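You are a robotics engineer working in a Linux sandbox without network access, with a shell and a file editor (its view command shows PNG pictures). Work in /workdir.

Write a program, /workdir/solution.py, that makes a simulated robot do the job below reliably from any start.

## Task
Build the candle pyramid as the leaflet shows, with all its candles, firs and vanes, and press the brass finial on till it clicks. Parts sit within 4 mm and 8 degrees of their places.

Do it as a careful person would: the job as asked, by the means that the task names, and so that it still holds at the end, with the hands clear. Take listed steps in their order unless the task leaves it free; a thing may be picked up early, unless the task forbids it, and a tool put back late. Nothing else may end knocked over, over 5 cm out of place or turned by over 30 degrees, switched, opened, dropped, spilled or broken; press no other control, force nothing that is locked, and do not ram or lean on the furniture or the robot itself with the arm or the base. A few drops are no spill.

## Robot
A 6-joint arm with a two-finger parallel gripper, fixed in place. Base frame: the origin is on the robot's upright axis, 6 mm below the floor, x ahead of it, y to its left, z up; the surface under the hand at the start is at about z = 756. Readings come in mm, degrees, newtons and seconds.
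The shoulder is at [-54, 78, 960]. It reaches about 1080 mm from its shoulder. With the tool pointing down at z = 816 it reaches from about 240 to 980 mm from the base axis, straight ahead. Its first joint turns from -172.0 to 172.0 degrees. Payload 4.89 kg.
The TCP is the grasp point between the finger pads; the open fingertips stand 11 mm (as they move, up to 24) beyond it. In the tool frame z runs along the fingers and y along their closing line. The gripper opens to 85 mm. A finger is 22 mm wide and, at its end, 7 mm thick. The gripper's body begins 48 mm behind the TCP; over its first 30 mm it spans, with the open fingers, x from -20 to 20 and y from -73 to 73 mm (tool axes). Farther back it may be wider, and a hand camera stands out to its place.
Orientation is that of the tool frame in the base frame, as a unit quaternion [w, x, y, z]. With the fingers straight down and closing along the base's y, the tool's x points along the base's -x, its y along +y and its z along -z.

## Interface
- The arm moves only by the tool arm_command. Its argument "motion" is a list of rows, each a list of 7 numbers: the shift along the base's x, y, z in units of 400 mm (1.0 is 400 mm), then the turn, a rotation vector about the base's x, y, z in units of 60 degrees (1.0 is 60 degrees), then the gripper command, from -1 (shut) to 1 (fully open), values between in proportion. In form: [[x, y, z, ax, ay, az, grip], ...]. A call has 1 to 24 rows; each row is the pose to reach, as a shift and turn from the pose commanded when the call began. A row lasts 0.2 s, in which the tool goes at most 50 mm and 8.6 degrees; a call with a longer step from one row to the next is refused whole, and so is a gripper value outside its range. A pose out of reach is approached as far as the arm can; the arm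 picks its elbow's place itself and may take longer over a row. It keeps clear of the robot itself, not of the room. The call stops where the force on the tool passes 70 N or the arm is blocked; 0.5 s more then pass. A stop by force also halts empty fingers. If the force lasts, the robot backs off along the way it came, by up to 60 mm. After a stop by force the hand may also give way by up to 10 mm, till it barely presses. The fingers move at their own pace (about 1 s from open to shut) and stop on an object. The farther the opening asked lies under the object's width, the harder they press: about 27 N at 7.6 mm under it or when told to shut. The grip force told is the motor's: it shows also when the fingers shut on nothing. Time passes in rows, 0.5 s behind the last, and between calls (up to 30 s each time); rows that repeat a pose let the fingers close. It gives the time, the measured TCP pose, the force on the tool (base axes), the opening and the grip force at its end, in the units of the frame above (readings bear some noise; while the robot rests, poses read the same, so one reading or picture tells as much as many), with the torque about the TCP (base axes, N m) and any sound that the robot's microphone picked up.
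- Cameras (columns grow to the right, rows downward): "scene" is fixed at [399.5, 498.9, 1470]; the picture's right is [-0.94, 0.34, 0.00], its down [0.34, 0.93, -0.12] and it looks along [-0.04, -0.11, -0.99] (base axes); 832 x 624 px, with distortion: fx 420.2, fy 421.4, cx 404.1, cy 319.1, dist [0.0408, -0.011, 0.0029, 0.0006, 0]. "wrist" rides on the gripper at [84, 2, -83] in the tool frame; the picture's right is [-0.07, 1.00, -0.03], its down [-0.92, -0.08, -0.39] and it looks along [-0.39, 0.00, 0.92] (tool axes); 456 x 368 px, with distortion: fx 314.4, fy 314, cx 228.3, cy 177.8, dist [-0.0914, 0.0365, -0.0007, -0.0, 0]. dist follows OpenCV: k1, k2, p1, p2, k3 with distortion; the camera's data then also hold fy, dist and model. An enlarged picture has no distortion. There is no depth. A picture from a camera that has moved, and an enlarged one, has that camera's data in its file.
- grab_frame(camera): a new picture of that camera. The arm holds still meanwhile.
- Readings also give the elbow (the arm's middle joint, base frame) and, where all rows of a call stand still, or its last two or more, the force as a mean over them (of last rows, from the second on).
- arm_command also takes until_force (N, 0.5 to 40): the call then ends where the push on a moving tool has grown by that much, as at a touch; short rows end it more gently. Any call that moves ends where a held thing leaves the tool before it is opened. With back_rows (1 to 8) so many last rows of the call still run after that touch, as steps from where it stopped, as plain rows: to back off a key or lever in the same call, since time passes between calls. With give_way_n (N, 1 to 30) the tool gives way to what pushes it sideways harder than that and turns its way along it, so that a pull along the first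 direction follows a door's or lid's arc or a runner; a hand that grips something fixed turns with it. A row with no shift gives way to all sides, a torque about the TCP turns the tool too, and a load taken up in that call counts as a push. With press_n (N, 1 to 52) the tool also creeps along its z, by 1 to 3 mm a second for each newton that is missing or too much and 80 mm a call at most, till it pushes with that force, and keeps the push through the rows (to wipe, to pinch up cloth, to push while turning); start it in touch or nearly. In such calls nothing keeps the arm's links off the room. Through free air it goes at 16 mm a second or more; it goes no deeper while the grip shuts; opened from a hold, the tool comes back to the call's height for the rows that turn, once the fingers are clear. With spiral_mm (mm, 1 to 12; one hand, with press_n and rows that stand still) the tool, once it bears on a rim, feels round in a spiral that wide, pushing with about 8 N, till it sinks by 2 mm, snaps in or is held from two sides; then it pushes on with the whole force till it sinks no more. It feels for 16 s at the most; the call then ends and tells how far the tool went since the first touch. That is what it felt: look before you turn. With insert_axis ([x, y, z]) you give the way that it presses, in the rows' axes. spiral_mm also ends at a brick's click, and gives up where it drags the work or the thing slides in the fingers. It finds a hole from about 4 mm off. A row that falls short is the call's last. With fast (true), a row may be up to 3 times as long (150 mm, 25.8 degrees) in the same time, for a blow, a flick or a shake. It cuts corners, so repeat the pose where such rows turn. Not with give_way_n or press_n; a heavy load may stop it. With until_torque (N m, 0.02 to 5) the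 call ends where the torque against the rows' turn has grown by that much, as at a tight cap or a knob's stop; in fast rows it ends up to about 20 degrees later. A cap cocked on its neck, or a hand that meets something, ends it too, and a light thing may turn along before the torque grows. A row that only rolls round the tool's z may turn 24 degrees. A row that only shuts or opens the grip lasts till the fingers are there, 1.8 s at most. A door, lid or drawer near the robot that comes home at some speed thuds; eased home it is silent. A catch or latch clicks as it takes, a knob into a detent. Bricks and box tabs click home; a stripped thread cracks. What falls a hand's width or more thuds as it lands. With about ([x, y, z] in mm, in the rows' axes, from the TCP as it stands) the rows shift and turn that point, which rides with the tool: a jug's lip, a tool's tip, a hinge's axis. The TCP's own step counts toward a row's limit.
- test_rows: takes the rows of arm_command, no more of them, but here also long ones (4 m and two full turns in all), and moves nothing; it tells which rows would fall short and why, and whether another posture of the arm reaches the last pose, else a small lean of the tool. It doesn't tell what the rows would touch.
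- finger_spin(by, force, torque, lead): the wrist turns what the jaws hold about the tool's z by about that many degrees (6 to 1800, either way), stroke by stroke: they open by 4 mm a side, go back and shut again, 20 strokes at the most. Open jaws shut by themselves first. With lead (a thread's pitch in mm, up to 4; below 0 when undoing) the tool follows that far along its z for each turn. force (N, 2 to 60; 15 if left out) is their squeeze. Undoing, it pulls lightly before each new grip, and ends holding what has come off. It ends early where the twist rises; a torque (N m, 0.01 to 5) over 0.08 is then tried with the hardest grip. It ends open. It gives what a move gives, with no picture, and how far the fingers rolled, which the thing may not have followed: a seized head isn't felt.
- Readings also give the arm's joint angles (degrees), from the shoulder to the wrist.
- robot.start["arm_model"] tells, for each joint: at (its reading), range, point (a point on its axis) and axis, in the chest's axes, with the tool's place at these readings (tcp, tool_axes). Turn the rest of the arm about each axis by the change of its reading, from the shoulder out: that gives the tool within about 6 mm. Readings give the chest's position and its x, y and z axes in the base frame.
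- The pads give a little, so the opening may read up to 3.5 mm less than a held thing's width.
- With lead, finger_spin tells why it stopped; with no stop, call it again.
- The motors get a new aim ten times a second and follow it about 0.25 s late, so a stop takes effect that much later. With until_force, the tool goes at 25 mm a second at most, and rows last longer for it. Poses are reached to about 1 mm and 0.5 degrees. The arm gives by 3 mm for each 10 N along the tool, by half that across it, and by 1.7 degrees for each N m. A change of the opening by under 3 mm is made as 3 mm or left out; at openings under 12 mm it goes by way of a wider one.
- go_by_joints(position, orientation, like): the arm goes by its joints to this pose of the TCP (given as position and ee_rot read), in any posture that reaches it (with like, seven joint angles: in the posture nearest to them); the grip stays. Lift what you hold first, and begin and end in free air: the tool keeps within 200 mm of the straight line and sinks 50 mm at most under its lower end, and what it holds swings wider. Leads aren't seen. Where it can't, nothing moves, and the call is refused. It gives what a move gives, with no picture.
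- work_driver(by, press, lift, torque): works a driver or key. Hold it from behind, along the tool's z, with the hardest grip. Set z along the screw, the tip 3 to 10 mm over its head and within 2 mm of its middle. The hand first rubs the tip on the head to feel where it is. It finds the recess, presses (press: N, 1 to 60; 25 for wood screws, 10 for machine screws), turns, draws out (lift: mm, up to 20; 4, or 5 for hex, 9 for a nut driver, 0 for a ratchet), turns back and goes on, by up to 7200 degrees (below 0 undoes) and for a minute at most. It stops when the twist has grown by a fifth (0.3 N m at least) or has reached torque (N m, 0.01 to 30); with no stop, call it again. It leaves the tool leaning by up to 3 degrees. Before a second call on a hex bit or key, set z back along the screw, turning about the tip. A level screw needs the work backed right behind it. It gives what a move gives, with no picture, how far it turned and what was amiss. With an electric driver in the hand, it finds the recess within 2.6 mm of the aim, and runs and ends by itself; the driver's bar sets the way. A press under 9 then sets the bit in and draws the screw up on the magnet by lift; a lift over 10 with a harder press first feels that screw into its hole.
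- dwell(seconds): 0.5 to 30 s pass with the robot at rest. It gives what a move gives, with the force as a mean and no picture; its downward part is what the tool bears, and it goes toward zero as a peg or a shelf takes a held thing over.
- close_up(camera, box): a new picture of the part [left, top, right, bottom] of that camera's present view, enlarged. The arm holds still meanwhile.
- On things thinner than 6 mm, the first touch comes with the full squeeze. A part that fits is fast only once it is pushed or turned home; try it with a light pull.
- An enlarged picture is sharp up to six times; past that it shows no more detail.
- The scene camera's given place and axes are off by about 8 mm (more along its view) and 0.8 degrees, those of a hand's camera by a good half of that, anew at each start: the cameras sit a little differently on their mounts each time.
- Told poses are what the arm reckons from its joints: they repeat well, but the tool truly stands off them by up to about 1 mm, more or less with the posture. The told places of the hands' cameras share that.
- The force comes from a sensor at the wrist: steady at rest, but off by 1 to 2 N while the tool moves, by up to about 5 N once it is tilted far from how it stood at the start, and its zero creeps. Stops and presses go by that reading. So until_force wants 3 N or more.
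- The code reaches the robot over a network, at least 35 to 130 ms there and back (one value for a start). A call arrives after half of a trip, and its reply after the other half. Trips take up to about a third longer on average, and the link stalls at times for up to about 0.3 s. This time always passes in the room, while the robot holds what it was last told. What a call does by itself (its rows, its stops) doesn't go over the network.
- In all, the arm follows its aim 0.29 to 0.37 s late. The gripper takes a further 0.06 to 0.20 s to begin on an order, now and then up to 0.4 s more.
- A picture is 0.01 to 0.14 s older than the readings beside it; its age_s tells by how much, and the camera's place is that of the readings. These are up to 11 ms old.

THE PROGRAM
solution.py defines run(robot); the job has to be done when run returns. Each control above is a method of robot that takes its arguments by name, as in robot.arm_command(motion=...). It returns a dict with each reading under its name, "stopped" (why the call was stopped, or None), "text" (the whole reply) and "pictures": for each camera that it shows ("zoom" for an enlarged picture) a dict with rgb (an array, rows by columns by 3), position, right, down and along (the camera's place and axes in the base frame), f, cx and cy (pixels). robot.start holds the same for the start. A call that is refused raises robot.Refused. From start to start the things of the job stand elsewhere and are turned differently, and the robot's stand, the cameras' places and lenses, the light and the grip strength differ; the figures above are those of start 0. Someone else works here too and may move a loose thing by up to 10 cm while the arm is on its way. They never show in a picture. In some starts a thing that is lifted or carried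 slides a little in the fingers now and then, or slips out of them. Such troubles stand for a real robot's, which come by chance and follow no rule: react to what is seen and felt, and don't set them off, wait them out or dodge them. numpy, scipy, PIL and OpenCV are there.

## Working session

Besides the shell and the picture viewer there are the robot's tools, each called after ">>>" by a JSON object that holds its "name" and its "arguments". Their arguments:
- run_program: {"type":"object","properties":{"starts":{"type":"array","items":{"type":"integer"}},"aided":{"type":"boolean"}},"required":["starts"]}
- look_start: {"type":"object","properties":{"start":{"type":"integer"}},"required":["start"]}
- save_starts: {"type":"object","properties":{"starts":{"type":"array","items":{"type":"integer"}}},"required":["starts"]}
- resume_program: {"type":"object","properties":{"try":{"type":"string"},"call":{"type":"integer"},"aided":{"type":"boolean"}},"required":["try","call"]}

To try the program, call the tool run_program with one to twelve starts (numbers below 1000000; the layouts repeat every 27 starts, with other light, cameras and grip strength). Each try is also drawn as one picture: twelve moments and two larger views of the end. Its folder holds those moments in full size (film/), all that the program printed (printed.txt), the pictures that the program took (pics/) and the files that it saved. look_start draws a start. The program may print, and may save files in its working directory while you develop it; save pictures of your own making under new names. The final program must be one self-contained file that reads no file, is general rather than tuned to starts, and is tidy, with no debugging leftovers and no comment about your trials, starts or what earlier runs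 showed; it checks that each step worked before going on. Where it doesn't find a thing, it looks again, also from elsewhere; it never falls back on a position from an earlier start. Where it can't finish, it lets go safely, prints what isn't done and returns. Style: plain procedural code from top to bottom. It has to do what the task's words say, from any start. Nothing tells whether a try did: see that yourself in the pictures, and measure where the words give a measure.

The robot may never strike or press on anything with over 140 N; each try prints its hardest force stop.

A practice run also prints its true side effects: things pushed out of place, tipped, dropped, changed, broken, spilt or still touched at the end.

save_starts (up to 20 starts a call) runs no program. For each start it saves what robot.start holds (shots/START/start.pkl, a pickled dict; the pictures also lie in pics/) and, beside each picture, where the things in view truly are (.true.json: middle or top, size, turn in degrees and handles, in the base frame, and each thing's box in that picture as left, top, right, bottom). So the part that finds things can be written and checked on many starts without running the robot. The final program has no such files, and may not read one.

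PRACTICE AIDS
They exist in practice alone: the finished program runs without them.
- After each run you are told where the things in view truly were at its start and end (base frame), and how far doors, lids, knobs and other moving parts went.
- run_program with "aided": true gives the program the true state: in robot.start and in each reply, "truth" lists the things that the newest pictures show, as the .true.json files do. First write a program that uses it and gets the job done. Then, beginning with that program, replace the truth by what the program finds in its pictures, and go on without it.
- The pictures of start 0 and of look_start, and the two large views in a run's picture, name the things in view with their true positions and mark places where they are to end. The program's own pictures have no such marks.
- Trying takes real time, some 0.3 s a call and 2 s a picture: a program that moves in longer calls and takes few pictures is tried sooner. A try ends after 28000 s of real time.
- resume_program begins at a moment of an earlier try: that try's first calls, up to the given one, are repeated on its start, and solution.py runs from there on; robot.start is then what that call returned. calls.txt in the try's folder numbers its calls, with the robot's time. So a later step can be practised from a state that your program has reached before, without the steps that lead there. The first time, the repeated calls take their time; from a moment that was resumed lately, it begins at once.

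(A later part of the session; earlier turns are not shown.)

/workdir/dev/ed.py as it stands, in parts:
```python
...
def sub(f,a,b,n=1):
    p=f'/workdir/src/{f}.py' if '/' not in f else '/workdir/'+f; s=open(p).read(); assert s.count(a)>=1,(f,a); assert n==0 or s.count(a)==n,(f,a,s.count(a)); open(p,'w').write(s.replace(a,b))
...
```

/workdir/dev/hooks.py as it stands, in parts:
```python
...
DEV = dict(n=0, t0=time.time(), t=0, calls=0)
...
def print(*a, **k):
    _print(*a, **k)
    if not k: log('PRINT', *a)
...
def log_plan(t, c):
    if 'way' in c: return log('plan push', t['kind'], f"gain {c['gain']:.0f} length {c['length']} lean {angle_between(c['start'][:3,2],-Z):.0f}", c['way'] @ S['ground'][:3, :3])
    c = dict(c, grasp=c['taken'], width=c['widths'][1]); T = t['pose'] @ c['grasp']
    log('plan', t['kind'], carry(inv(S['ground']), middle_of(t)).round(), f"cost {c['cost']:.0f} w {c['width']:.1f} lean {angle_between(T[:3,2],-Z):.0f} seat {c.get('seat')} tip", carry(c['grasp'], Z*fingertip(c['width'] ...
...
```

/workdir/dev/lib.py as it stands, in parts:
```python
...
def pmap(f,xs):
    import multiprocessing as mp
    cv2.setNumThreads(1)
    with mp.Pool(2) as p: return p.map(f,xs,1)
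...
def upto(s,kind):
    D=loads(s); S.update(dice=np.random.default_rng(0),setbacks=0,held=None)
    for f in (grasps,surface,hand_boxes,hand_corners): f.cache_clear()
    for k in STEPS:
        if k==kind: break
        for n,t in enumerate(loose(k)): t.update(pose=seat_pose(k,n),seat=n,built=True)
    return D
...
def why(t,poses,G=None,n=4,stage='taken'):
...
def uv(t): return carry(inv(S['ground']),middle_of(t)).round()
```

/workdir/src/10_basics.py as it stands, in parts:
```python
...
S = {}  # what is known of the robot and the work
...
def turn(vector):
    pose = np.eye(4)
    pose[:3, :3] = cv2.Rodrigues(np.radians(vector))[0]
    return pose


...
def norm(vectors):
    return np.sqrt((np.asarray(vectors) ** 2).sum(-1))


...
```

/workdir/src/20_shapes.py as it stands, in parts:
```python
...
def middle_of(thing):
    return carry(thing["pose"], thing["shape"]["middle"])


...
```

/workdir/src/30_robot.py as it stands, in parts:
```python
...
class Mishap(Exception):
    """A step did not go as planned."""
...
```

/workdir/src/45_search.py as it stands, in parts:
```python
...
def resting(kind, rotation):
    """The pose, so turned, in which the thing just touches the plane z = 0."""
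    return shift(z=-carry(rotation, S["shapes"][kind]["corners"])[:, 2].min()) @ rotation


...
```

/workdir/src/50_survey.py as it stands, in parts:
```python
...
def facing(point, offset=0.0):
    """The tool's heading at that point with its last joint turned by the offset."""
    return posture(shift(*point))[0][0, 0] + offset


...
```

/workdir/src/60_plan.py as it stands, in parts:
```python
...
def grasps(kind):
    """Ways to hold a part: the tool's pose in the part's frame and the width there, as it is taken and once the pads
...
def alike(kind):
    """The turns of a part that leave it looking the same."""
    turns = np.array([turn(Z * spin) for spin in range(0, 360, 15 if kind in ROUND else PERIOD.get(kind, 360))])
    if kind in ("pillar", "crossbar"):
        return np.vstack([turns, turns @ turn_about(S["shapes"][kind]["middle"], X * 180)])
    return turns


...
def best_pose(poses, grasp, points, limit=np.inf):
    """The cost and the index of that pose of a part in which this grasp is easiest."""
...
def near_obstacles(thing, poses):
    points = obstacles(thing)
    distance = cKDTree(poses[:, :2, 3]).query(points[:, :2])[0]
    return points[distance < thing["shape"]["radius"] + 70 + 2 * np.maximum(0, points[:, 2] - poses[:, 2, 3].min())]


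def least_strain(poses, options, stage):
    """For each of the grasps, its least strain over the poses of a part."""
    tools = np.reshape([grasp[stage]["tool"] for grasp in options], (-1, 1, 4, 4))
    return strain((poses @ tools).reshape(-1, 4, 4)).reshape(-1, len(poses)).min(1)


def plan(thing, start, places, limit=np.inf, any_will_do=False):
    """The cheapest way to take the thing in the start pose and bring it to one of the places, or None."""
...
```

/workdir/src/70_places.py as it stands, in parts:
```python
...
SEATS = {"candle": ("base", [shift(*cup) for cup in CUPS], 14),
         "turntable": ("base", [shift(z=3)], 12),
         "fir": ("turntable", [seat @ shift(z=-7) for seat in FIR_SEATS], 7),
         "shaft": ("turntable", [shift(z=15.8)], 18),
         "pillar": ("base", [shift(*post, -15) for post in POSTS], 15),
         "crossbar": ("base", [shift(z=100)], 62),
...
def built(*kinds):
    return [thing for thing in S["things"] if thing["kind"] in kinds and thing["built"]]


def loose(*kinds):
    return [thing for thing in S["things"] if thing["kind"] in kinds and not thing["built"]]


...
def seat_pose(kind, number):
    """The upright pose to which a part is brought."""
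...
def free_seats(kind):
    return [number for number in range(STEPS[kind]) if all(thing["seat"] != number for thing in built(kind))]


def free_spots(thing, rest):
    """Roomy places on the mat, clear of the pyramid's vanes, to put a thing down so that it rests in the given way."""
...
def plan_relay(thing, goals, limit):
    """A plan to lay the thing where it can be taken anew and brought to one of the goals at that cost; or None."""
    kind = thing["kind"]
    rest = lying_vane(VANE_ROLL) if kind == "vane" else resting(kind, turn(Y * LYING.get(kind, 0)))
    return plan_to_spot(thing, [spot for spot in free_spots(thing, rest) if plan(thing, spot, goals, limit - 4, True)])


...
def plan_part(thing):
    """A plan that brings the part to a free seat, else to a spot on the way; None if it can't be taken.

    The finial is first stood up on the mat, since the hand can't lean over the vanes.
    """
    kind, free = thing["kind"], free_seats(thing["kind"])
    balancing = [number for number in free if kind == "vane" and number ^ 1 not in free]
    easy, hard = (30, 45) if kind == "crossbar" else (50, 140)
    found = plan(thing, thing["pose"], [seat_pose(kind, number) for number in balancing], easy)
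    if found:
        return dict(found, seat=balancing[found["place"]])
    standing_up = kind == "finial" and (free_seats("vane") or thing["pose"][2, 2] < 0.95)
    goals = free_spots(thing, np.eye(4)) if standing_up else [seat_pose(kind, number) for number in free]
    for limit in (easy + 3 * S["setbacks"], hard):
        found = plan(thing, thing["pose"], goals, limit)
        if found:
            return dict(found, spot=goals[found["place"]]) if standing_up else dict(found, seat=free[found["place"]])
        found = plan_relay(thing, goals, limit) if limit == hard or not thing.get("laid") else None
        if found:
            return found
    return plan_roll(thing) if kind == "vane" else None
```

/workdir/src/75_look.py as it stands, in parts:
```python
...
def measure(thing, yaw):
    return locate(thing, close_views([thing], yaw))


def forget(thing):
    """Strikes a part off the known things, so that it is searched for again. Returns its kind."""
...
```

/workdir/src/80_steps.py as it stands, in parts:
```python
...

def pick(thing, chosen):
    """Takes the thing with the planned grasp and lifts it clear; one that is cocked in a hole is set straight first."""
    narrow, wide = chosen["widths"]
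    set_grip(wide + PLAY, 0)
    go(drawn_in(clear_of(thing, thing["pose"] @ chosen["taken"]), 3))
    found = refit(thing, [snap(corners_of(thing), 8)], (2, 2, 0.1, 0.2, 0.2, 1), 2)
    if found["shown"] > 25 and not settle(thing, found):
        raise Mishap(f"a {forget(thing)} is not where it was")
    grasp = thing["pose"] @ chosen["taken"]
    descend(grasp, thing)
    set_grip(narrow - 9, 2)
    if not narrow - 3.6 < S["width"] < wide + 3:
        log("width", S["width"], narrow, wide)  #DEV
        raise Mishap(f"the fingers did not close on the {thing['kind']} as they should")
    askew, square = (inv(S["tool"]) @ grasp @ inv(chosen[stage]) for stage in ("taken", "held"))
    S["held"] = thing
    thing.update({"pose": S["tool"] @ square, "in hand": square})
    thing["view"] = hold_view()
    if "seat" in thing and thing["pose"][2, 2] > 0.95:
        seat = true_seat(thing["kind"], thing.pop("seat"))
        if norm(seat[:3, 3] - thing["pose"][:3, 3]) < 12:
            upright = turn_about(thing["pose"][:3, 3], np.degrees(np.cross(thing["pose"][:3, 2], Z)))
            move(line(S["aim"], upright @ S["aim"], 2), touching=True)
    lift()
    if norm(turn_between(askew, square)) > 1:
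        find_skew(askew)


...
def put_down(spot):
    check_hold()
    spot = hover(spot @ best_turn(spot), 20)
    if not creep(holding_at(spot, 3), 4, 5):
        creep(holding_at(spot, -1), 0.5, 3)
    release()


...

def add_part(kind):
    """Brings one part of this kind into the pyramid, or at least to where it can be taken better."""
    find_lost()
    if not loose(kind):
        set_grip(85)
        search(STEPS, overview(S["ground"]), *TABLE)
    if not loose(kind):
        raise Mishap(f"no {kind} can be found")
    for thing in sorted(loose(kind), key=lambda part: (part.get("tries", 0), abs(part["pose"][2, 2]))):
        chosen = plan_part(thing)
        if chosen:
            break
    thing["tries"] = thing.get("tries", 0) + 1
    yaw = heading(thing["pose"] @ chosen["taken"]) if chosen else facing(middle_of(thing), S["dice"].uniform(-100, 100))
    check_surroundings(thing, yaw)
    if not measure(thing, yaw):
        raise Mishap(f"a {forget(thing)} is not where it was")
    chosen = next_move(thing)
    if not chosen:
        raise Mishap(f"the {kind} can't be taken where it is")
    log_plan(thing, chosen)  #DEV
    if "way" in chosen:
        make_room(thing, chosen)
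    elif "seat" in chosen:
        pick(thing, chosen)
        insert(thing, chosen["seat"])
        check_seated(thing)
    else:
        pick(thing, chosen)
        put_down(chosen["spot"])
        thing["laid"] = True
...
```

```bash
cd /workdir && cat src/45_search.py src/50_survey.py src/75_look.py
```

```text
# ---------------------------------------------------------------- searching pictures for things

CELL = 2.5
LEVELS = np.r_[-8:44:4, 44:190:8]  # heights over the mat at which the pictures are laid on one another
TOPS = {"base": 0, "turntable": 8, "crossbar": 12, "hub": 16} | {kind: size[2] for kind, size in RACKS.items()}


def likeness(view, colour):
    """How well each pixel matches one of the kit's colours, from 0 to 1. Brass must also outshine what is round it."""
    if colour not in view:
        pale, deep, tolerance = map(np.float32, COLOURS[colour])
        logs = np.log(view["rgb"] + np.float32(6))
        offset = logs[..., [0, 2]] - logs[..., 1:2] - pale
        share = np.clip(offset @ (deep - pale) / ((deep - pale) @ (deep - pale)), 0, 1)
        match = 1 / (1 + (norm(offset - share[..., None] * (deep - pale)) / tolerance) ** 4)
        if colour == "brass":
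            yellow, shrink = cv2.subtract(view["rgb"][..., 1], view["rgb"][..., 2]), view["distance"] / view["f"] / 2.2
            usual = cv2.medianBlur(cv2.resize(yellow, None, fx=shrink, fy=shrink, interpolation=cv2.INTER_AREA), 21)
            match *= np.clip((np.float32(yellow) - cv2.resize(usual, yellow.shape[::-1])) / 35, 0, 1)
        view[colour] = np.uint8(255 * match)
    return view[colour] / np.float32(255)


def clues(view):
    """Per pixel: whether it is free of the fingers, its edges by their doubled compass angle, and its colour matches."""
    brightness, gx, gy = slopes(view)
    gx, gy = gx / ONE, gy / ONE
    cos2, sin2 = (gx * gx - gy * gy).sum(-1), 2 * (gx * gy).sum(-1)
    angle, slope = np.arctan2(sin2, cos2) / 2, np.hypot(cos2, sin2) ** 0.5
    across = np.stack([np.cos(angle), np.sin(angle)], -1)
    spots = np.stack(np.indices(angle.shape, np.float32)[::-1], -1)
    crest = (slope >= sample(slope, spots + across)) & (slope >= sample(slope, spots - across))
    strength = (slope * crest / (2.5 + 0.04 * cv2.blur(np.float32(brightness), (5, 5)))) ** 3
    normal = np.float32(np.dstack([across, -((spots - view["centre"]) * across).sum(-1) / view["f"]]))
    normal = normal @ np.float32(inv(S["ground"]) @ view["eye"])[:3, :3].T
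    compass = 2 * np.arctan2(normal[..., 1], normal[..., 0])
    blur = 1.6 * view["f"] / 330
    edges = np.dstack([np.cos(compass), np.sin(compass)]) * (strength / (1 + strength))[..., None]
    free = np.ones(angle.shape, np.uint8)
    for (low, high), side in itertools.product(finger_boxes(view["width"]), (1, -1)):
        corners = np.array(list(itertools.product(*zip(low - 1.5, high + 1.5)))) * [1, side, 1]
        cv2.fillConvexPoly(free, cv2.convexHull(project(view, carry(view["tool"], corners))[0].astype(np.int32)), 0)
    layers = [free, cv2.GaussianBlur(edges, (0, 0), blur) * 2.3 * blur, *(likeness(view, colour) for colour in COLOURS)]
    return np.dstack([np.int16(np.round(layer * ONE)) for layer in layers]) * free[..., None]


def stack_clues(views, low, high, levels=LEVELS):
    """The mean of all pictures' clues for each level and each cell of a patch of the ground."""
    size = np.ceil((np.array(high) - low) / CELL).astype(int)
    total = np.zeros((len(levels), size[1], size[0], 3 + len(COLOURS)), np.int16)
    for view in views:
        lens = np.array([[view["f"], 0, view["centre"][0]], [0, view["f"], view["centre"][1]], [0, 0, 1]])
        picture = clues(view)
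        for layer, z in zip(total, levels):
            to_picture = lens @ (inv(view["eye"]) @ S["ground"] @ shift(*low, z))[:3, [0, 1, 3]] * [CELL, CELL, 1]
            layer += cv2.warpPerspective(picture, to_picture, size, flags=cv2.INTER_LINEAR | cv2.WARP_INVERSE_MAP)
    for layer in total:
        layer[:] = np.round(layer / (layer[..., :1] / ONE + 0.2))
    cells = np.stack(np.indices(size[::-1])[::-1], -1) * CELL + low
    return {"clues": total, "levels": np.array(levels), "cells": cells, "frame": S["ground"]}


def clue_maps(stack, colour):
    """The two maps of edges and the map of one colour, for all levels."""
    return [stack["clues"][..., channel] / ONE for channel in (1, 2, 3 + list(COLOURS).index(colour))]


def correlate(stack, maps, points, weights):
    """For each cell, the weighted sum of one clue's maps at the points, were their origin in that cell."""
    rows, columns = maps.shape[1:]
    total = np.zeros((rows, columns), np.float32)
    levels = abs(points[:, 2:] - stack["levels"]).argmin(1)
    for (x, y), k, weight in zip(np.round(points[:, :2] / CELL).astype(int), levels, np.float32(weights)):
        total[max(0, -y):rows - max(0, y), max(0, -x):columns - max(0, x)] += (
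            maps[k, max(0, y):rows + min(0, y), max(0, x):columns + min(0, x)] * weight)
    return total


def scan(stack, kind, rests, allowed, count, yaws):
    """The likeliest poses of a kind of thing that rests in one of the given ways in the allowed cells."""
    shape, (cosines, sines, paint) = S["shapes"][kind], clue_maps(stack, PAINT[kind])
    best, which, poses = np.zeros(allowed.shape, np.float32), np.zeros(allowed.shape, int), []
    skin = shape["skin"][np.linspace(0, len(shape["skin"]) - 1, 29).astype(int)]
    for rest in rests:
        upward = shape["faces"] @ rest[2, :3] > 0.05
        chosen = np.flatnonzero((upward[:, 0] != upward[:, 1]) | upward[:, 0] & (shape["sharp"] | shape["rim"]))
        lengths = (shape["lengths"] * (1 + shape["rim"]))[chosen].cumsum()
        chosen = chosen[np.searchsorted(lengths, np.arange(0.5, 47) / 47 * lengths[-1])]
        for yaw in yaws if kind not in ROUND or rest[2, 2] < 0.99 else [0]:
            pose = turn(Z * yaw) @ shift(*-carry(rest, shape["middle"])[:2]) @ rest
            points = carry(pose, shape["points"][chosen])
            compass = 2 * np.radians(bearing(pose[:3, :3] @ shape["along"][chosen].T) + 90)
            edges = correlate(stack, cosines, points, np.cos(compass)) + correlate(stack, sines, points, np.sin(compass))
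            colour = correlate(stack, paint, carry(pose, skin), np.ones(len(skin)))
            score = (edges / len(points) + 0.1) * (colour / len(skin) + 0.1)
            which[score > best] = len(poses)
            best = np.maximum(best, score)
            poses.append(pose)
    best = (best - 0.8 * cv2.blur(best, (9, 9))) * allowed  # wood grain scores all over, a thing only where it is
    peaks = sorted(zip(*np.nonzero((best == cv2.dilate(best, np.ones((7, 7)))) & (best > 0.015))), key=lambda at: -best[at])
    return [(best[at], stack["frame"] @ shift(*stack["cells"][at]) @ poses[which[at]]) for at in peaks[:count]]


def resting(kind, rotation):
    """The pose, so turned, in which the thing just touches the plane z = 0."""
    return shift(z=-carry(rotation, S["shapes"][kind]["corners"])[:, 2].min()) @ rotation


def lying_vane(roll):
    poses = [resting("vane", turn(Y * pitch) @ turn(X * roll)) for pitch in range(-15, 16)]
    return min(poses, key=lambda pose: carry(pose, [35, 0, 5])[2])


def rest_groups(kind):
    """The ways in which a kind of thing may rest, in groups from the usual to the rare."""
    if kind == "vane":
        return [[resting(kind, turn(Y * 3))], [lying_vane(roll) for roll in range(-90, 91, 22)],
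                [lying_vane(roll) for roll in range(110, 251, 28)]]
    if kind in ROUND:
        tilts = [[0], [90, 103], [75, 60, 45, 25, 120]]
        return [[resting(kind, turn(Y * tilt)) for tilt in group] for group in tilts]
    leaning = [turn(Y * (7 if kind == "crossbar" else 14)) @ turn(Z * spin) for spin in
               {"crossbar": (0,), "hub": (0, 30), "turntable": (0, 40, 80)}[kind]]
    over = {"crossbar": turn(X * 90), "hub": turn(Y * 90), "turntable": turn(Y * 147)}[kind]
    return [[np.eye(4)], [resting(kind, rotation) for rotation in leaning], [resting(kind, over)]]


def judge(thing, views, around):
    """Gives a fitted thing its merit, from 0 to 1, by its edges and its colour."""
    skin = thing["shape"]["skin"]
    points = carry(thing["pose"], skin[np.linspace(0, len(skin) - 1, 97).astype(int)])
    matches = [0.0]
    for view in views:
        spots = project(view, points)[0]
        seen = in_picture(view, spots)
        seen[seen] = ~hidden(view, points[seen], around)
        if seen.any():
            matches += list(sample(likeness(view, PAINT[thing["kind"]]), spots[None, seen])[0])
    edges = thing["support"] / FAINT.get(thing["kind"], 1) * min(1, thing["shown"] / 20)
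    in_use = thing["built"] or S["held"] is not None
    return dict(thing, merit=edges * np.clip(np.mean(matches) / 0.6, 0.75 * in_use, 1))


def overlap(a, b):
    if norm(middle_of(a) - middle_of(b)) > a["shape"]["radius"] + b["shape"]["radius"]:
        return False
    same = a["kind"] == b["kind"]
    return (depth_in(b, carry(a["pose"], a["shape"]["skin"][::3])) > (-3 if same else -0.5)).mean() > 0.33


def has_room(thing, around, play=12.0):
    """Whether a thing can be where it is thought to: neither that deep in the ground nor in one of the things round it."""
    corners = corners_of(thing)
    sunk = S["ground"][2, 3] - corners[:, 2] - MAT_THICKNESS * (beyond_mat(corners) > -8)
    return sunk.max() < play and not any(overlap(thing, other) for other in around)


def accept(guesses, enough, sure=0.55):
    """Takes the best guesses for what is missing. One that is not sure has to stand a closer look first."""
    for guess in sorted(guesses, key=lambda one: -one["merit"]):
        if guess["merit"] > enough and missing(guess["kind"]) and has_room(guess, S["things"]):
            if guess["merit"] > sure or measure(guess, facing(middle_of(guess))):
                S["things"].append(guess)
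                continue
            for twin in guesses:
                if norm(middle_of(twin) - middle_of(guess)) < 8 and abs(twin["pose"][:3, 2] @ guess["pose"][:3, 2]) > 0.9:
                    twin["merit"] *= twin["kind"] != guess["kind"]


def floors(stack):
    """The heights over the mat at which a part may have come to rest, each with its cells."""
    cells = carry(S["ground"], np.dstack([stack["cells"], np.zeros(stack["cells"].shape[:2])]))
    found = {0: beyond_mat(cells) < 25, -MAT_THICKNESS: beyond_mat(cells) > -25}
    for thing in S["things"]:
        local = carry(inv(level(thing["pose"])), cells)[..., :2]
        if thing["kind"] == "leaflet":
            found[-MAT_THICKNESS] &= (abs(local - [0, 200]) > 195).any(-1)
        elif thing["kind"] in TOPS:
            height = 8 * round(((thing["pose"] - S["ground"])[2, 3] + TOPS[thing["kind"]]) / 8)
            extent = thing["shape"]["corners"][:, :2].max(0) + (80 if thing["kind"] == "hub" and built("vane") else 20)
            found[height] = found.get(height, False) | (abs(local) < extent).all(-1)
    return [(height, allowed) for height, allowed in found.items() if allowed.any()]


def search(kinds, views, low, high):
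    """Adds to the known things those that are missing, as far as the pictures show them on this patch of ground."""
    stack, leads, guesses = stack_clues(views, low, high), {}, []
    for rarity, enough in enumerate((0.55, 0.33, 0.24)):
        for kind in filter(missing, kinds):
            period = PERIOD.get(kind, 360) if rarity == 0 else 360
            yaws = np.arange(0, period, np.clip(200 // S["shapes"][kind]["radius"], 2, 10))
            rests, count = rest_groups(kind)[rarity], 12 + 3 * missing(kind)
            scans = [found for height, allowed in floors(stack)
                     for found in scan(stack, kind, shift(z=height) @ rests, allowed, count, yaws)]
            leads[kind, rarity] = [new_thing(kind, pose) for _, pose in sorted(scans, key=lambda found: -found[0])]
        for (kind, _), waiting in leads.items():
            fresh = [thing for thing in waiting if missing(kind) and has_room(thing, S["things"])]
            guesses += [judge(fit(thing, views, (5, 5, 4, 10, 10, 10), around=S["things"]), views, S["things"])
                        for thing in fresh[:2 * missing(kind) + 3]]
            waiting[:] = fresh[2 * missing(kind) + 3:]
        accept(guesses, enough)


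def missing(kind):
    return STEPS.get(kind, 1) - sum(thing["kind"] == kind for thing in S["things"])


# ---------------------------------------------------------------- surveying the table

TABLE_HEIGHT = 756.0  # roughly; the pictures give the true one
TABLE = (-450, -250), (450, 380)  # the corners of the ground round the mat's middle where parts may lie


def mat_guesses(view):
    """Poses where an orange plate lies in a blue mat on a table that is not blue, the likeliest first."""
    cell, cells = 8.0, np.arange(-140, 141)
    ground = np.stack([*np.meshgrid(cells * cell, cells * cell), np.full((len(cells),) * 2, TABLE_HEIGHT + 12)], -1)
    spots, _ = project(view, ground)
    colour = sample(view["rgb"], spots) + np.float32(8)
    seen = (in_picture(view, spots) & (norm(ground[..., :2]) > 220)).astype(np.float32)
    blue = np.clip(np.log(colour[..., 2] / colour[..., 0]), -1.0, 0.3) * seen
    x, y = np.meshgrid(*[np.arange(-52, 53) * cell] * 2)
    guesses = []
    for yaw in range(-180, 180, 3):
        cos, sin = np.cos(np.radians(yaw)), np.sin(np.radians(yaw))
        u, v = x * cos + y * sin, y * cos - x * sin
        mat, plate = np.maximum(abs(u) - 330, abs(v) - 148), np.maximum(abs(u - 10) - 105, abs(v - 42) - 62)
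        means = []
        for zone in (plate < -8, (plate > 12) & (plate < 45), (mat < 0) & (plate > 12), (mat > 5) & (mat < 35)):
            kernel = (zone / zone.sum()).astype(np.float32)
            share = cv2.filter2D(seen, -1, kernel, borderType=cv2.BORDER_CONSTANT)
            mean = cv2.filter2D(blue, -1, kernel, borderType=cv2.BORDER_CONSTANT) / np.maximum(share, 0.01)
            means.append(np.where(share > 0.45, mean, np.nan))
        score = np.nan_to_num(np.maximum(means[1] - means[0], 0) * np.maximum(means[2] - means[3], 0))
        best = np.unravel_index(score.argmax(), score.shape)
        guesses.append((np.sqrt(score[best]), shift(*ground[best] - 4 * Z) @ turn(Z * yaw)))
    distinct = []
    for score, pose in sorted(guesses, key=lambda guess: -guess[0]):
        if score > 0.2 and all(norm(pose[:3, 3] - other[:3, 3]) > 200 for _, other in distinct):
            distinct.append((score, pose))
    return distinct


def facing(point, offset=0.0):
    """The tool's heading at that point with its last joint turned by the offset."""
    return posture(shift(*point))[0][0, 0] + offset


def overview(mat):
    """Wide pictures of the mat and the table round it, each spot from three sides."""
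    spots = [(-270, 140), (-240, -70), (0, -80), (240, -70), (280, 110)]
    if norm(carry(mat, [-270, 140, 0]) - S["tool"][:3, 3]) > norm(carry(mat, [280, 110, 0]) - S["tool"][:3, 3]):
        spots.reverse()
    views, side = [], -np.sign(posture(S["tool"])[0][0, 5] + 1e-6)
    for offset in (115 * side, 0, -115 * side):
        for u, v in spots:
            target = carry(mat, [u, v, 0])
            if travel(viewpoint(target, 365, facing(target, offset))):
                views.append(snap())
< truncated lines 260-282 >
...s"].shape[:2]), 3, range(-12, 13, 2))
    fits = [fit(new_thing("base", pose), wide + close, (9, 9, 9, 0, 0, 5), 6, pose, growth=0.05) for _, pose in guesses]
    base = max(fits, key=lambda thing: thing["support"], default={"support": 0})
    if base["support"] < 0.35:
        return False
    make_shapes(0.96 * norm(base["pose"][:3, 0]))
    S["base"] = dict(new_thing("base", level(base["pose"])), built=True)
    S["ground"] = S["base"]["pose"] @ shift(z=-BASE_THICKNESS * S["scale"])
    S["things"] = [S["base"]]
    return True


def find_furniture(views):
    """Finds the mat, whose middle becomes the origin of the ground, the racks on it and the leaflet behind it."""
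    stack = stack_clues(views, (-480, -330), (480, 400), [0, 7, 13, *range(30, 250, 20)])
    blue, score = clue_maps(stack, "blue")[2], 0
    for side in (-1, 1):
        x, y = np.array(MAT) * S["scale"] - MAT_BORDER + 4 * side
        band = spread(ring(oblong(-x, x, -y, y), 0), np.roll(ring(oblong(-x, x, -y, y), 0), -1, 0), 8)[0]
        score -= correlate(stack, blue, band, np.full(len(band), side))
    score[norm(stack["cells"]) > 110] = -np.inf
    S["ground"] = S["ground"] @ shift(*stack["cells"].reshape(-1, 2)[score.argmax()])
    edge = beyond_mat(carry(stack["frame"], np.dstack([stack["cells"], np.zeros(score.shape)])))
    behind = (edge > 0) & (stack["cells"][..., 1] > 100)
    guesses = [fit(new_thing("leaflet", pose), views, (9, 9, 2, 0.5, 0, 3), 8, level(pose))
               for _, pose in scan(stack, "leaflet", [shift(z=-4) @ turn(X * 60)], behind, 5, range(-16, 17))]
    guesses += [fit(new_thing(kind, pose @ shift(along)), views, (5, 5, 0.3, 0, 0, 4), around=S["things"]) for kind in RACKS
                for _, pose in scan(stack, kind, [np.eye(4)], edge < -35, 9, range(76, 105, 2)) for along in (-7, 0, 7)]
    accept([judge(guess, views, []) for guess in guesses], 0.2, 0)


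def survey():
    """Finds the base, the furniture round it and the parts. Tells whether the base was found."""
    for swing in (0, 40, -80):
        if swing:
            travel(turn_about(S["shoulder"], Z * swing) @ S["tool"])
        for _, rough in mat_guesses(snap(camera="scene"))[:2]:
            wide, close = overview(rough), base_views(carry(rough, [12, 42, 17]))
            if len(wide + close) > 8 and find_base(rough, calibrate(wide + close), wide, close):
                find_furniture(wide)
                search(STEPS, wide, *TABLE)
                return True
    return False


# ---------------------------------------------------------------- keeping track of things

# First guesses for a slide in the fingers: sideways, downward and turned about the closing line.
SLIDES = [(0, 0, 0), (0, 3, 0), (0, 7, 0), (0, 12, 0), (3, 1, 0), (-3, 1, 0), (0, 2, 5), (0, 2, -5), (0, 2, 13), (0, 2, -13)]
FAR_SLIDES = list(itertools.product((-5, 0, 5), range(-2, 15, 4), range(-63, 64, 9)))
FLIP_HEIGHTS = {"finial": 18, "vane": 5}  # turned over about this height, these look much the same


def look(point, distance, yaw, aside=0.0):
    """Takes the hand camera to where it sees the point, farther off where things are in the way."""
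    return travel_to_first((viewpoint(point, distance + extra, yaw + swing, aside=aside)
                            for extra in (0, 25, 50, 80, 120, 170) for swing in (0, 30, -30)), 20)


def heading(tool):
    return bearing(tool[:3, 1]) - 90


def close_views(things, yaw):
    """Enlarged pictures of the things from the left and from the right; from higher up while a tall part is missing."""
    points = np.vstack([corners_of(thing) for thing in things])
    middle = (points.min(0) + points.max(0)) / 2
    distance = 175 + norm(points - middle).max() + 90 * any(map(missing, ("shaft", "pillar")))
    return [snap(points, 10) for aside in (-0.33, 0.33) if look(middle, distance, yaw, aside)]


def riders(thing):
    """The thing and the parts built on it that move with it."""
    kinds = {"base": STEPS, "turntable": ["fir"], "hub": ["vane"]}.get(thing["kind"], [])
    return [thing, *built(*kinds)] if thing["built"] else [thing]


def displace(things, change):
    for thing in things:
        thing["pose"] = change @ thing["pose"]


def find_spin(thing, views):
    """Turns a hub or a turntable about its axis so that its free holes lie on the spots that differ most from its top."""
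    kind, seats = {"turntable": ("fir", FIR_SEATS), "hub": ("vane", VANE_SEATS)}.get(thing["kind"], (None, []))
    holes = [seat for number, seat in enumerate(seats) if number in free_seats(kind)]
    if not holes:
        return
    spins = np.arange(-PERIOD[thing["kind"]] / 2, PERIOD[thing["kind"]] / 2)
    patch = np.vstack([carry(hole, ring(circle(2)[::8], 0)) for hole in holes]) * S["scale"]
    points = np.array([carry(thing["pose"] @ turn(Z * spin), patch) for spin in spins])
    odd, count = 0 * spins, 0 * spins + 3
    for view in views:
        spots = project(view, points)[0]
        seen = in_picture(view, spots) & ~hidden(view, np.vstack(points), [thing, *others(thing)]).reshape(len(spins), -1)
        if seen.any():
            logs = np.log(sample(view["rgb"], spots) + np.float32(10))
            odd += (np.minimum(1, norm(logs - np.median(logs[seen], axis=0))) * seen).sum(1)
            count += seen.sum(1)
    share = odd / count
    if share.max() > max(0.5, 0.2 + share[len(spins) // 2]):
        displace(riders(thing), thing["pose"] @ turn(Z * spins[share.argmax()]) @ inv(thing["pose"]))


def refit(thing, views, slack, reach=3.0, start=None):
    """A judged fit of a known thing, from its pose or from another."""
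    find_spin(thing, views)
    around, guess = others(thing), thing if start is None else dict(thing, pose=start)
    found = judge(fit(guess, views, slack, reach, around=around), views, around)
    log_fit(thing, found, views)  #DEV
    return found


def settle(thing, found):
    """Takes over a fitted pose if the pictures bear it out, and tells whether they do."""
    sound = found["support"] > (0.33 if thing["built"] else 0.42) and found["merit"] > 0.15 and found["shown"] > 12
    if sound:
        displace(riders(thing), found["pose"] @ inv(thing["pose"]))
    return sound


def locate(thing, views):
    """Fits a thing closely, from several first guesses. Tells whether it is still about where it was."""
    around, middle = others(thing), middle_of(thing)
    flips = [np.eye(4)]
    if thing["kind"] in FLIP_HEIGHTS and not thing["built"]:
        flips.append(turn_about(Z * FLIP_HEIGHTS[thing["kind"]] * S["scale"], X * 180))
    near = [shift(*offset) for offset in (0 * X, 3 * X, -3 * X, 3 * Y, -3 * Y, 3 * Z, -3 * Z)]
    far = [shift(*S["dice"].normal(0, 5, 3)) @ turn_about(middle, S["dice"].normal(0, 8, 3)) for _ in range(25)]
    for changes in (near, near + far):
        fits = [fit(dict(thing, pose=change @ thing["pose"] @ flip), views, (5, 5, 4, 8, 8, 8), around=around)
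                for change in changes for flip in flips]
        fits = [one for one in fits if thing["built"] or has_room(one, around, 5)] or [dict(fits[0], support=0.0)]
        found = judge(max(fits, key=lambda one: one["support"]), views, around)
        if found["support"] > 0.5:
            break
    log_fit(thing, found, views)  #DEV
    if settle(thing, found) and thing["kind"] in ("turntable", "hub"):
        found = refit(thing, views, (1, 1, 1, 2, 2, 4), 1.5)
    return settle(thing, found)


def measure(thing, yaw):
    return locate(thing, close_views([thing], yaw))


def forget(thing):
    """Strikes a part off the known things, so that it is searched for again. Returns its kind."""
    S["things"] = others(thing)
    S["lost"].append(thing)
    if S["held"] is thing:
        S["held"] = None
    return thing["kind"]


def look_round(point):
    """Wide pictures of the ground round a point from four sides, and the corners of that patch."""
    spot = carry(inv(S["ground"]), point) * [1, 1, 0]
    point, side = carry(S["ground"], spot), np.sign(posture(S["tool"])[0][0, 5] + 1e-6)
    if not S["held"]:
        set_grip(85)
    views = [snap() for offset in (-100 * side, 100 * side) for aside in (-0.25, 0.25)
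             if look(point, 330, facing(point, offset), aside)]
    return views, np.maximum(spot[:2] - 230, TABLE[0]), np.minimum(spot[:2] + 230, TABLE[1])


def find_base_again():
    """Searches for the base round the place where it was. The mat and what is on it are taken to have gone with it."""
    base, frame = S["base"], inv(S["ground"]) @ S["base"]["pose"]
    views, low, high = look_round(middle_of(base))
    stack = stack_clues(views, low, high, frame[2, 3] + np.arange(-16, 17, 4))
    yaws = bearing(frame[:3, 0]) + np.arange(-60, 61, 2)
    guesses = scan(stack, "base", [shift(z=frame[2, 3])], np.ones(stack["cells"].shape[:2]), 3, yaws)
    fits = [refit(base, views, (5, 5, 0.5, 0, 0, 3), 4, pose) for _, pose in guesses]
    if settle(base, max(fits, key=lambda found: found["support"], default={"support": 0})):
        on_mat = [thing for thing in loose(*STEPS, *RACKS) if beyond_mat(middle_of(thing)) < 0]
        displace(on_mat, base["pose"] @ inv(S["ground"] @ frame))
        S["ground"] = base["pose"] @ inv(frame)


def find_lost():
    """Searches round the places where things were last seen."""
    while S["lost"]:
        thing = S["lost"].pop()
        if missing(thing["kind"]):
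            views, low, high = look_round(middle_of(thing))
            search([thing["kind"]], views, low, high)
            log_search(thing["kind"], views)  #DEV


def check_surroundings(thing, yaw):
    """Makes sure that the loose parts round this one stand where they are thought to, and finds those that don't."""
    if look(middle_of(thing), 320, yaw):
        view = snap()
        for part in loose(*STEPS):
            distance = norm(middle_of(part) - middle_of(thing))
            if part is not thing and distance < 220 and in_picture(view, project(view, corners_of(part))[0]).all():
                found = refit(part, [view], (2, 2, 1, 2, 2, 3))
                if found["shown"] > 20 and found["support"] < 0.25 and not measure(part, yaw):
                    forget(part)
    find_lost()


def hold_view():
    """An enlarged picture of the held part, with the tool's pose at which it was taken."""
    corners = corners_of(S["held"])
    return dict(snap(corners[carry(inv(S["tool"]), corners)[:, 2] > -30], 10), hand=S["tool"])


def grip_frame():
    """A frame where the pads touch the held part, with y along the closing line and z as far downward as it can be."""
    tool = S["tool"]
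    local = carry(inv(tool) @ S["held"]["pose"], S["held"]["shape"]["skin"])
    off_pad = np.maximum(0, abs(local[:, ::2] - [0, fingertip(S["width"]) - 18.75]) - [11, 18.75])
    nearness = abs(local[:, 1]) - 5 * norm(off_pad)
    frame = shift(*carry(tool, local[nearness > nearness.max() - 0.7].mean(0) * [1, 0, 1]))
    frame[:3, :3] = np.c_[np.cross(tool[:3, 1], -way_out(tool)), tool[:3, 1], -way_out(tool)]
    return frame


def find_skew(askew):
    """Finds how far the pads have set the held part square, from the pose in the hand that it had when they met it."""
    thing, tool, view = S["held"], S["tool"], hold_view()
    around, frame = others(thing), grip_frame()
    fits = [fit(dict(thing, pose=tool @ between(thing["in hand"], askew, share)), [view], (0.5, 1.5, 2, 6, 4, 6), 3, frame, around)
            for share in np.arange(0, 1.3, 0.2)]
    best = max(fits, key=lambda found: found["support"] + 0.07 * (found is fits[0]))
    log_hold(thing, fits[0], best, best, [view])  #DEV
    thing.update({"pose": best["pose"], "in hand": inv(tool) @ best["pose"], "view": view})


def is_pinched(thing):
    low, high, _ = pinch(carry(inv(S["tool"]) @ thing["pose"], thing["shape"]["skin"]), 0, fingertip(S["width"]) + 1.5)
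    return high - low > S["width"] - 2


def grain_match(thing, view, last):
    """How well the wood grain on the held part agrees between two pictures if it has not moved, up to 1."""
    points = carry(thing["pose"], surface(thing["kind"]))
    spots = project(view, points)[0], project(last, carry(last["hand"] @ inv(view["hand"]), points))[0]
    seen = in_picture(view, spots[0]) & in_picture(last, spots[1]) & ~hidden(view, points, [thing])
    if seen.sum() < 50:
        return 0.0
    grains = []
    for picture, places, play in zip((view, last), spots, (np.arange(-0.6, 0.7, 0.2), [0])):
        zoom = picture["f"] / picture["distance"]
        logs = cv2.GaussianBlur(np.log(picture["rgb"].sum(-1, dtype=np.float32) + 30), (0, 0), 0.4 * zoom)
        grain = np.tanh(6 * zoom * sample(cv2.Sobel(logs, -1, 0, 1), places[seen] + np.outer(play, [0, zoom])[:, None]))
        grains.append(unit(grain - grain.mean(1, keepdims=True)))
    return (grains[0] @ grains[1][0]).max()


def check_hold():
    """Finds how the held part sits in the fingers. A slide counts if it shows in this picture and not in the last."""
    thing, tool, view = S["held"], S["tool"], hold_view()
    last, around, frame = thing["view"], others(thing), grip_frame()

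    def fit_from(x, z, pitch, slack, reach):
        start = frame @ shift(x, 0, z) @ turn(Y * pitch) @ inv(frame) @ thing["pose"]
        found = fit(dict(thing, pose=start), [view], slack, reach, frame, around)
        back = last["hand"] @ inv(tool)
        before = fit(dict(thing, pose=back @ found["pose"]), [last], (0.05, 1, 0.05, 1, 0.1, 1), 1, back @ frame, around)
        return dict(found, gain=found["support"] - before["support"])

    def score(found):
        slide = inv(frame) @ found["pose"] @ inv(thing["pose"]) @ frame
        rise = max(0, -slide[2, 3], (middle_of(found) - middle_of(thing))[2])
        return found["support"] + 0.7 * found["gain"] - 0.02 * (abs(slide[0, 3]) + rise) - 0.2 * abs(slide[0, 2])

    def has_slid(found):
        doubt = 0.2 + min(0.15, 0.015 * norm(turn_between(firm["pose"], found["pose"])))
        return (found["gain"] > firm["gain"] + doubt and found["support"] > firm["support"] + 0.07
                and found["shown"] > 15 and (middle_of(found) - middle_of(thing))[2] < 2 and is_pinched(found))

    best = firm = fit_from(0, 0, 0, (0.15, 1, 0.2, 2, 0.4, 3), 1.5)
    if firm["shown"] < 15:
        return
    unmoved, fits = fit_from(0, 0, 0, [0] * 6, 1), [firm]
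    for guesses in () if thing["kind"] == "vane" and grain_match(thing, view, last) > 0.55 else (SLIDES, FAR_SLIDES):
        fits = [fit_from(x, z, pitch, (0.3 + 0.5 * abs(x), 1, 4, 2, 1 + abs(pitch), 2), 3.5) for x, z, pitch in guesses]
        best = max([best, *filter(has_slid, fits)], key=score)
        if best is firm and firm["support"] > max(0.45, unmoved["support"] - unmoved["gain"] - 0.15):
            break
    log_hold(thing, firm, max(fits, key=score), best, [view, last])  #DEV
    if best["support"] < 0.25:
        raise Mishap(f"the {thing['kind']} can't be made out in the fingers")
    thing.update({"pose": best["pose"], "in hand": inv(tool) @ best["pose"], "view": view})
```

```bash
cd /workdir && cat dev/ed.py && cat > /tmp/e.py <<'E'
exec(open('/workdir/dev/ed.py').read())
sub('80_steps','''def add_part(kind):
''','''def relay(thing, chosen):
    """Brings a part to the planned spot and looks how it has come to rest."""
    pick(thing, chosen)
    put_down(chosen["spot"])
    thing["laid"] = True
    if not measure(thing, facing(middle_of(thing))):
        raise Mishap(f"the {forget(thing)} did not stay where it was put")


def clear_way_to(thing):
    """Lays down the nearest tall part that stands where the arm needs room."""
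    for part in sorted(loose("shaft", "pillar"), key=lambda one: norm(middle_of(one) - middle_of(thing))):
        kind, in_way = part["kind"], 0 < norm(middle_of(part) - middle_of(thing)) < 280 and abs(part["pose"][2, 2]) > 0.5
        if in_way and built(SEATS[kind][0]) and measure(part, facing(middle_of(part))):
            chosen = plan_relay(part, [seat_pose(kind, number) for number in free_seats(kind)], 70)
            if chosen:
                log_plan(part, chosen)  #DEV
                relay(part, chosen)
                return
    raise Mishap(f"the {thing['kind']} can't be taken where it is")


def add_part(kind):
''')
sub('80_steps','''    if not chosen:
        raise Mishap(f"the {kind} can't be taken where it is")
    log_plan(thing, chosen)  #DEV
    if "way" in chosen:
''','''    if chosen: log_plan(thing, chosen)  #DEV
    if not chosen:
        clear_way_to(thing)
    elif "way" in chosen:
''')
sub('80_steps','''    else:
        pick(thing, chosen)
        put_down(chosen["spot"])
        thing["laid"] = True
        if not measure(thing, facing(middle_of(thing))):
            raise Mishap(f"the {forget(thing)} did not stay where it was put")
''','''    else:
        relay(thing, chosen)
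''')
sub('60_plan','''def least_strain(poses, options, stage):''','''def can_be_taken(thing):
    poses = thing["pose"] @ alike(thing["kind"])
    points = near_obstacles(thing, poses)
    return any(best_pose(poses, grasp["taken"], points)[0] < np.inf for grasp in grasps(thing["kind"]))


def least_strain(poses, options, stage):''')
sub('70_places','''    kind, free = thing["kind"], free_seats(thing["kind"])
    balancing''','''    if not can_be_taken(thing):
        return None
    kind, free = thing["kind"], free_seats(thing["kind"])
    balancing''')
E
python3 /tmp/e.py; cat > /tmp/w2.py <<'E'
exec(open('/workdir/dev/lib.py').read())
D=upto(110,'fir')
t=max(loose('fir'),key=lambda t:norm((middle_of(t)-S['shoulder'])[:2]))
for n,f in enumerate([f for f in loose('fir') if f is not t]):
    p=plan_part(f); f.update(pose=seat_pose('fir',p['seat']),seat=p['seat'],built=True)
for part in sorted(loose("shaft", "pillar"), key=lambda one: norm(middle_of(one) - middle_of(t))):
    t0=time.time(); p=plan_part(t); print('fir',p and (p['cost'],'spot' in p),time.time()-t0)
    if p: break
    kind=part['kind']; t0=time.time()
    c=plan_relay(part, [seat_pose(kind, number) for number in free_seats(kind)], 70)
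    print(kind,uv(part),norm(middle_of(part)-middle_of(t)),c and c['cost'],time.time()-t0)
    if c: part['pose']=c['spot']; print(uv(part))
t0=time.time(); p=plan_part(t); print('fir',p and (p['cost'],'spot' in p),time.time()-t0)
for part in loose('shaft','pillar'):
    part['laid']=True; p=plan_part(part); print(part['kind'],p and (p['cost'],'spot' in p))
E
python3 /tmp/w2.py
```

```text
import re
def sub(f,a,b,n=1):
    p=f'/workdir/src/{f}.py' if '/' not in f else '/workdir/'+f; s=open(p).read(); assert s.count(a)>=1,(f,a); assert n==0 or s.count(a)==n,(f,a,s.count(a)); open(p,'w').write(s.replace(a,b))
def fn(f,name,text):
    """replace a whole top-level function"""
    p=f'/workdir/src/{f}.py'; s=open(p).read(); m=re.search(r'^def %s\(.*?(?=^\n\n\S|\n\n\Z|\Z)'%name,s,re.S|re.M); assert m,(f,name)
    e=m.end(); rest=s[e:].lstrip('\n'); t=text.strip('\n')
    open(p,'w').write(s[:m.start()]+(t+'\n\n\n' if t else '')+rest)
fir None 0.2647838592529297
shaft [302.  -1.  68.] 138.4399021084872 36.73348618864108 11.566517114639282
[-90. -75.   7.]
fir None 0.296497106552124
pillar [282. -56.  61.] 192.23578313430363 35.177716232386224 5.805743932723999
[ -90. -120.    9.]
fir None 0.277815580368042
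pillar [ 282. -113.   61.] 242.98997889128725 35.59252591796945 5.864480972290039
[-150.   30.    9.]
fir None 27.299133777618408
pillar (np.float64(35.040169169638396), False)
pillar (np.float64(35.52912916156225), False)
shaft (np.float64(36.49002663213529), False)
```

```bash
cd /workdir && cat > /tmp/w2.py <<'E'
exec(open('/workdir/dev/lib.py').read())
D=upto(110,'fir')
F=sorted(loose('fir'),key=lambda t:-norm((middle_of(t)-S['shoulder'])[:2])); t=F[0]
for n in range(3):
    for f,m in zip(F[1:],[k for k in range(3) if k!=n]): f.update(pose=seat_pose('fir',m),seat=m,built=True)
    al=S['things']; S['things']=[o for o in al if o['kind'] not in('shaft','pillar')]
    p=plan(t,t['pose'],[seat_pose('fir',n)]); print('far',n,p and p['cost']); S['things']=al
def one(s):
    D=upto(s,'fir'); F=loose('fir'); t=F[0]; msg=f'{s}: '
    for n in range(3):
        for f,m in zip(F[1:],[k for k in range(3) if k!=n]): f.update(pose=seat_pose('fir',m),seat=m,built=True)
        sp=free_spots(t,resting('fir',turn(Y*103)))
        ps=[plan(t,x,[seat_pose('fir',n)],140,True) for x in sp[::5]]
        msg+=str(min([round(p['cost']) for p in ps if p],default=None))+' '
    print(msg,flush=True)
pmap(one,range(108,135))
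E
python3 /tmp/w2.py
```

```text
far 0 None
far 1 None
far 2 51.79913570093829
108: None None None 
109: None None None 
110: None None None 
111: None None None 
112: None None None 
113: None None None 
114: None None None 
115: None None None 
116: None None None 
117: None None None 
118: None None None 
119: None None None 
120: None None None 
122: None None None 
121: None None None 
123: None None None 
124: None None None 
125: None None None 
127: None None None 
126: None None 77 
128: None None None 
130: None None None 
129: None None None 
131: None None None 
132: None None None 
133: None None None 
134: None None None 
```

```bash
cd /workdir && cat dev/plan.new | cut -c1-200 | head -30; cat > /tmp/w2.py <<'E'
exec(open('/workdir/dev/lib.py').read())
D=upto(108,'fir'); F=loose('fir'); t=F[0]
sp=free_spots(t,resting('fir',turn(Y*103))); print(len(sp))
print([ (lambda p:p and round(p['cost']))(plan(t,x,[seat_pose('fir',n) for n in range(3)],140,True)) for x in sp])
for n in range(3):
    for f,m in zip(F[1:],[k for k in range(3) if k!=n]): f.update(pose=seat_pose('fir',m),seat=m,built=True)
    print(n,[ (lambda p:p and round(p['cost']))(plan(t,x,[seat_pose('fir',n)],140,True)) for x in sp])
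    G=[g for g in grasps('fir') if abs(g['held']['tool'][0,2])>.7]
    why(t,seat_pose('fir',n)@alike('fir'),G,stage='held')
E
python3 /tmp/w2.py; grep -l "fir" runs/0{1,2}*/printed.txt | head -0; grep -h "^plan\|plan fir" runs/0{1,2}*/printed.txt | grep fir | awk '{print}' | sort -t' ' -k5 | head -5
```

```text
108(0) can:4,3,3,3, tur:4, fir:10,12,12, sha:3, pil:5,5, F:r40/42, cro:7, hub:7, van:18/33,11,27,27,29/23,30/23, fin:8, t11
109(1) can:3,3,3,3, tur:4, fir:10,10,10, sha:3, pil:5,5, F:r49/10,r42/40, cro:12/10, hub:7, van:30,15,26,27,29/23,29/23, fin:8, t23
110(2) can:3,3,3,3, tur:4, fir:10,10,NONE,! sha:9/10, pil:6,5, F:r46/44, cro:r31/30,6, hub:7, van:11,11,27,27,29/23,29/23, fin:8, t224
111(3) can:3,3,3,4, tur:4, fir:47/24,10,10, sha:3, pil:5,5, F:r69/31,r41/35, cro:7, hub:7, van:20/30,15,25,25,27,26, fin:7, t35
112(4) can:3,3,3,3, tur:4, fir:11,17/11,10, sha:2, pil:9/10,5, F:r41/48, cro:18/20, hub:7, van:18/33,11,26,26,29/23,29/23, fin:8, t12
113(5) can:3,3,3,3, tur:4, fir:10,10,10, sha:2, pil:5,5, F:r34/35,r39/50, cro:7, hub:7, van:24/30,10,22,22,24,26, fin:8, t21
114(6) can:3,3,3,4, tur:4, fir:18/11,30/20,10, sha:3, pil:9/10,6, F:r38/58, cro:25/30, hub:11/10, van:29/19,12,32/14,32/14,31/14,32/13, fin:8, t13
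115(7) can:3,4,3,3, tur:4, fir:11,15,10, sha:3, pil:5,5, F:r46/13,r42/35, cro:13/10, hub:7, van:10,15,27,27,29/23,29/23, fin:8, t18
116(8) can:3,3,7,3, tur:4, fir:14,10,10, sha:3, pil:5,5, F:r35,r42/35, cro:11/10, hub:7, van:r68/24,18/31,11,27,27,29/23,r24/31,74/30, fin:8, t45
117(9) can:3,3,3,3, tur:4, fir:10,10,10, sha:3, pil:5,5, F:r42/31,r45/40, cro:17/20, hub:8, van:r46/23,18/32,11,25,25,26,67, fin:8, t37
118(10) can:3,3,3,3, tur:4, fir:18/10,10,12, sha:6, pil:5,5, F:r62,r42/40, cro:22/20, hub:7, van:10,11,26,26,29/23,29/23, fin:8, t18
119(11) can:3,3,3,3, tur:4, fir:10,17/10,10, sha:2, pil:5,5, F:r41/48, cro:8, hub:7, van:30,10,24,24,25,25, fin:7, t13
120(12) can:4,3,3,3, tur:4, fir:12,11,10, sha:2, pil:5,5, F:r40/50, cro:7, hub:7, van:47/37,20/28,28,28,32/13,32/13, fin:8, t11
121(13) can:4,3,3,3, tur:4, fir:10,11,10, sha:2, pil:5,5, F:r47,r40/50, cro:8, hub:7, van:11,12,28,28,32/13,32/13, fin:8, t21
122(14) can:3,3,3,3, tur:4, fir:10,10,11, sha:3, pil:5,5, F:r46/49, cro:9, hub:7, van:18/32,11,28,28,32/13,32/13, fin:8, t11
123(15) can:3,3,3,3, tur:4, fir:11,18/10,10, sha:2, pil:9/10,5, F:r42/47, cro:28/30, hub:9/10, van:10,15,25,25,28,27, fin:8, t12
124(16) can:3,3,3,3, tur:4, fir:17,10,12, sha:2, pil:5,9/10, F:r38/48, cro:22/30, hub:6, van:24/35,21/31,22,23,25/14,23, fin:7, t13
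125(17) can:3,3,3,3, tur:4, fir:10,12,10, sha:2, pil:5,5, F:r39/49, cro:9, hub:7, van:30,15,24,25,25,26, fin:7, t11
126(18) can:3,3,3,3, tur:4, fir:10,10,10, sha:7/10, pil:5,5, F:r27/24,r39/35, cro:(55)PUSH[cros g15 l63 /32],14/13, hub:7, van:20/34,11,21,22,22,22, fin:7, t29
127(19) can:3,3,3,3, tur:4, fir:10,11,10, sha:2, pil:5,5, F:r43/48, cro:r46/12,6, hub:8, van:18/31,15,27,27,29/23,29/23, fin:8, t14
128(20) can:3,3,3,3, tur:4, fir:11,12,10, sha:3, pil:5,5, F:r72/48,r40/50, cro:8, hub:10/10, van:31/19,46/27,28,28,32/14,32/14, fin:8, t23
129(21) can:3,3,3,3, tur:4, fir:20/11,10,10, sha:3, pil:5,6, F:r42/48, cro:r41/41,6, hub:7, van:18/31,15,26,27,29/24,29/24, fin:8, t15
130(22) can:3,3,3,3, tur:4, fir:13,12,10, sha:2, pil:5,5, F:r38/49, cro:17/21, hub:7, van:17/32,19/27,24,24,25,25, fin:7, t11
131(23) can:3,3,3,3, tur:4, fir:20/10,10,10, sha:2, pil:5,5, F:r39,r42/50, cro:16/20, hub:7, van:35,11,27,27,29/23,30/23, fin:8, t27
132(24) can:3,3,3,3, tur:4, fir:24/21,10,10, sha:7/10, pil:5,5, F:r40/37, cro:r48/21,6, hub:7, van:10,10,24,24,25,25, fin:7, t16
133(25) can:3,3,4,3, tur:4, fir:12,10,10, sha:8/10, pil:6,5, F:(None)PUSH[fini g9 l23 /16],r44/14,r41/50, cro:(None)PUSH[cros g10 l63 /32],r35/14,6, hub:7, van:10,15,26,26,(None)PUSH[vane g7 l13 /16],
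134(26) can:3,3,3,3, tur:4, fir:10,10,10, sha:2, pil:5,5, F:r50/58, cro:r36/10,6, hub:10/9, van:30,15,27,27,29/23,29/23, fin:8, t13
24
[None, None, None, None, None, None, None, None, None, None, None, None, None, None, None, None, None, None, None, None, None, None, None, None]
0 [None, None, None, None, None, None, None, None, None, None, None, None, None, None, None, None, None, None, None, None, None, None, None, None]
 reachable 2920
  ground 26.2 gap 0.0 room 0.0 arm 0 c25 p-45 r0 tip[ 1.1  0.  13.3] w21.6 lean 45
  ground 26.2 gap 0.0 room 0.0 arm 0 c25 p-45 r0 tip[ 1.1  0.  13.3] w21.6 lean 45
  ground 26.2 gap 0.0 room 0.0 arm 0 c25 p-45 r0 tip[ 1.1  0.  13.3] w21.6 lean 45
  ground 26.2 gap 0.0 room 0.0 arm 0 c25 p-45 r0 tip[ 1.1  0.  13.3] w21.6 lean 45
1 [None, None, None, None, None, None, None, None, None, None, None, None, None, None, None, None, None, None, None, None, None, None, None, None]
 reachable 3046
  ground 30.5 gap 1.0 room 1.0 arm 16 c27 p-45 r0 tip[-3.2  0.  17.5] w21.6 lean 45
  ground 27.6 gap 0.6 room 3.0 arm 1 c13 p-45 r0 tip[-6.   0.  14.7] w21.6 lean 45
  ground 27.6 gap 0.5 room 1.0 arm 1 c13 p-45 r0 tip[-6.   0.  14.7] w21.6 lean 45
  ground 28.6 gap 1.3 room 3.6 arm 0 c15 p-45 r0 tip[-5.1  0.  15.6] w21.6 lean 45
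2 [None, None, None, None, None, None, None, None, None, None, None, None, None, None, None, None, None, None, None, None, None, None, None, None]
 reachable 3093
  ground 26.0 gap 3.2 room 3.5 arm 35 c25 p45 r0 tip[ 3.2  0.  17.5] w21.6 lean 45
  ground 30.5 gap 3.2 room 5.0 arm 35 c27 p-45 r0 tip[-3.2  0.  17.5] w21.6 lean 45
  ground 26.0 gap 3.2 room 3.4 arm 35 c25 p45 r0 tip[ 3.2  0.  17.5] w21.6 lean 45
  ground 30.5 gap 3.2 room 3.4 arm 35 c27 p-45 r0 tip[-3.2  0.  17.5] w21.6 lean 45
```

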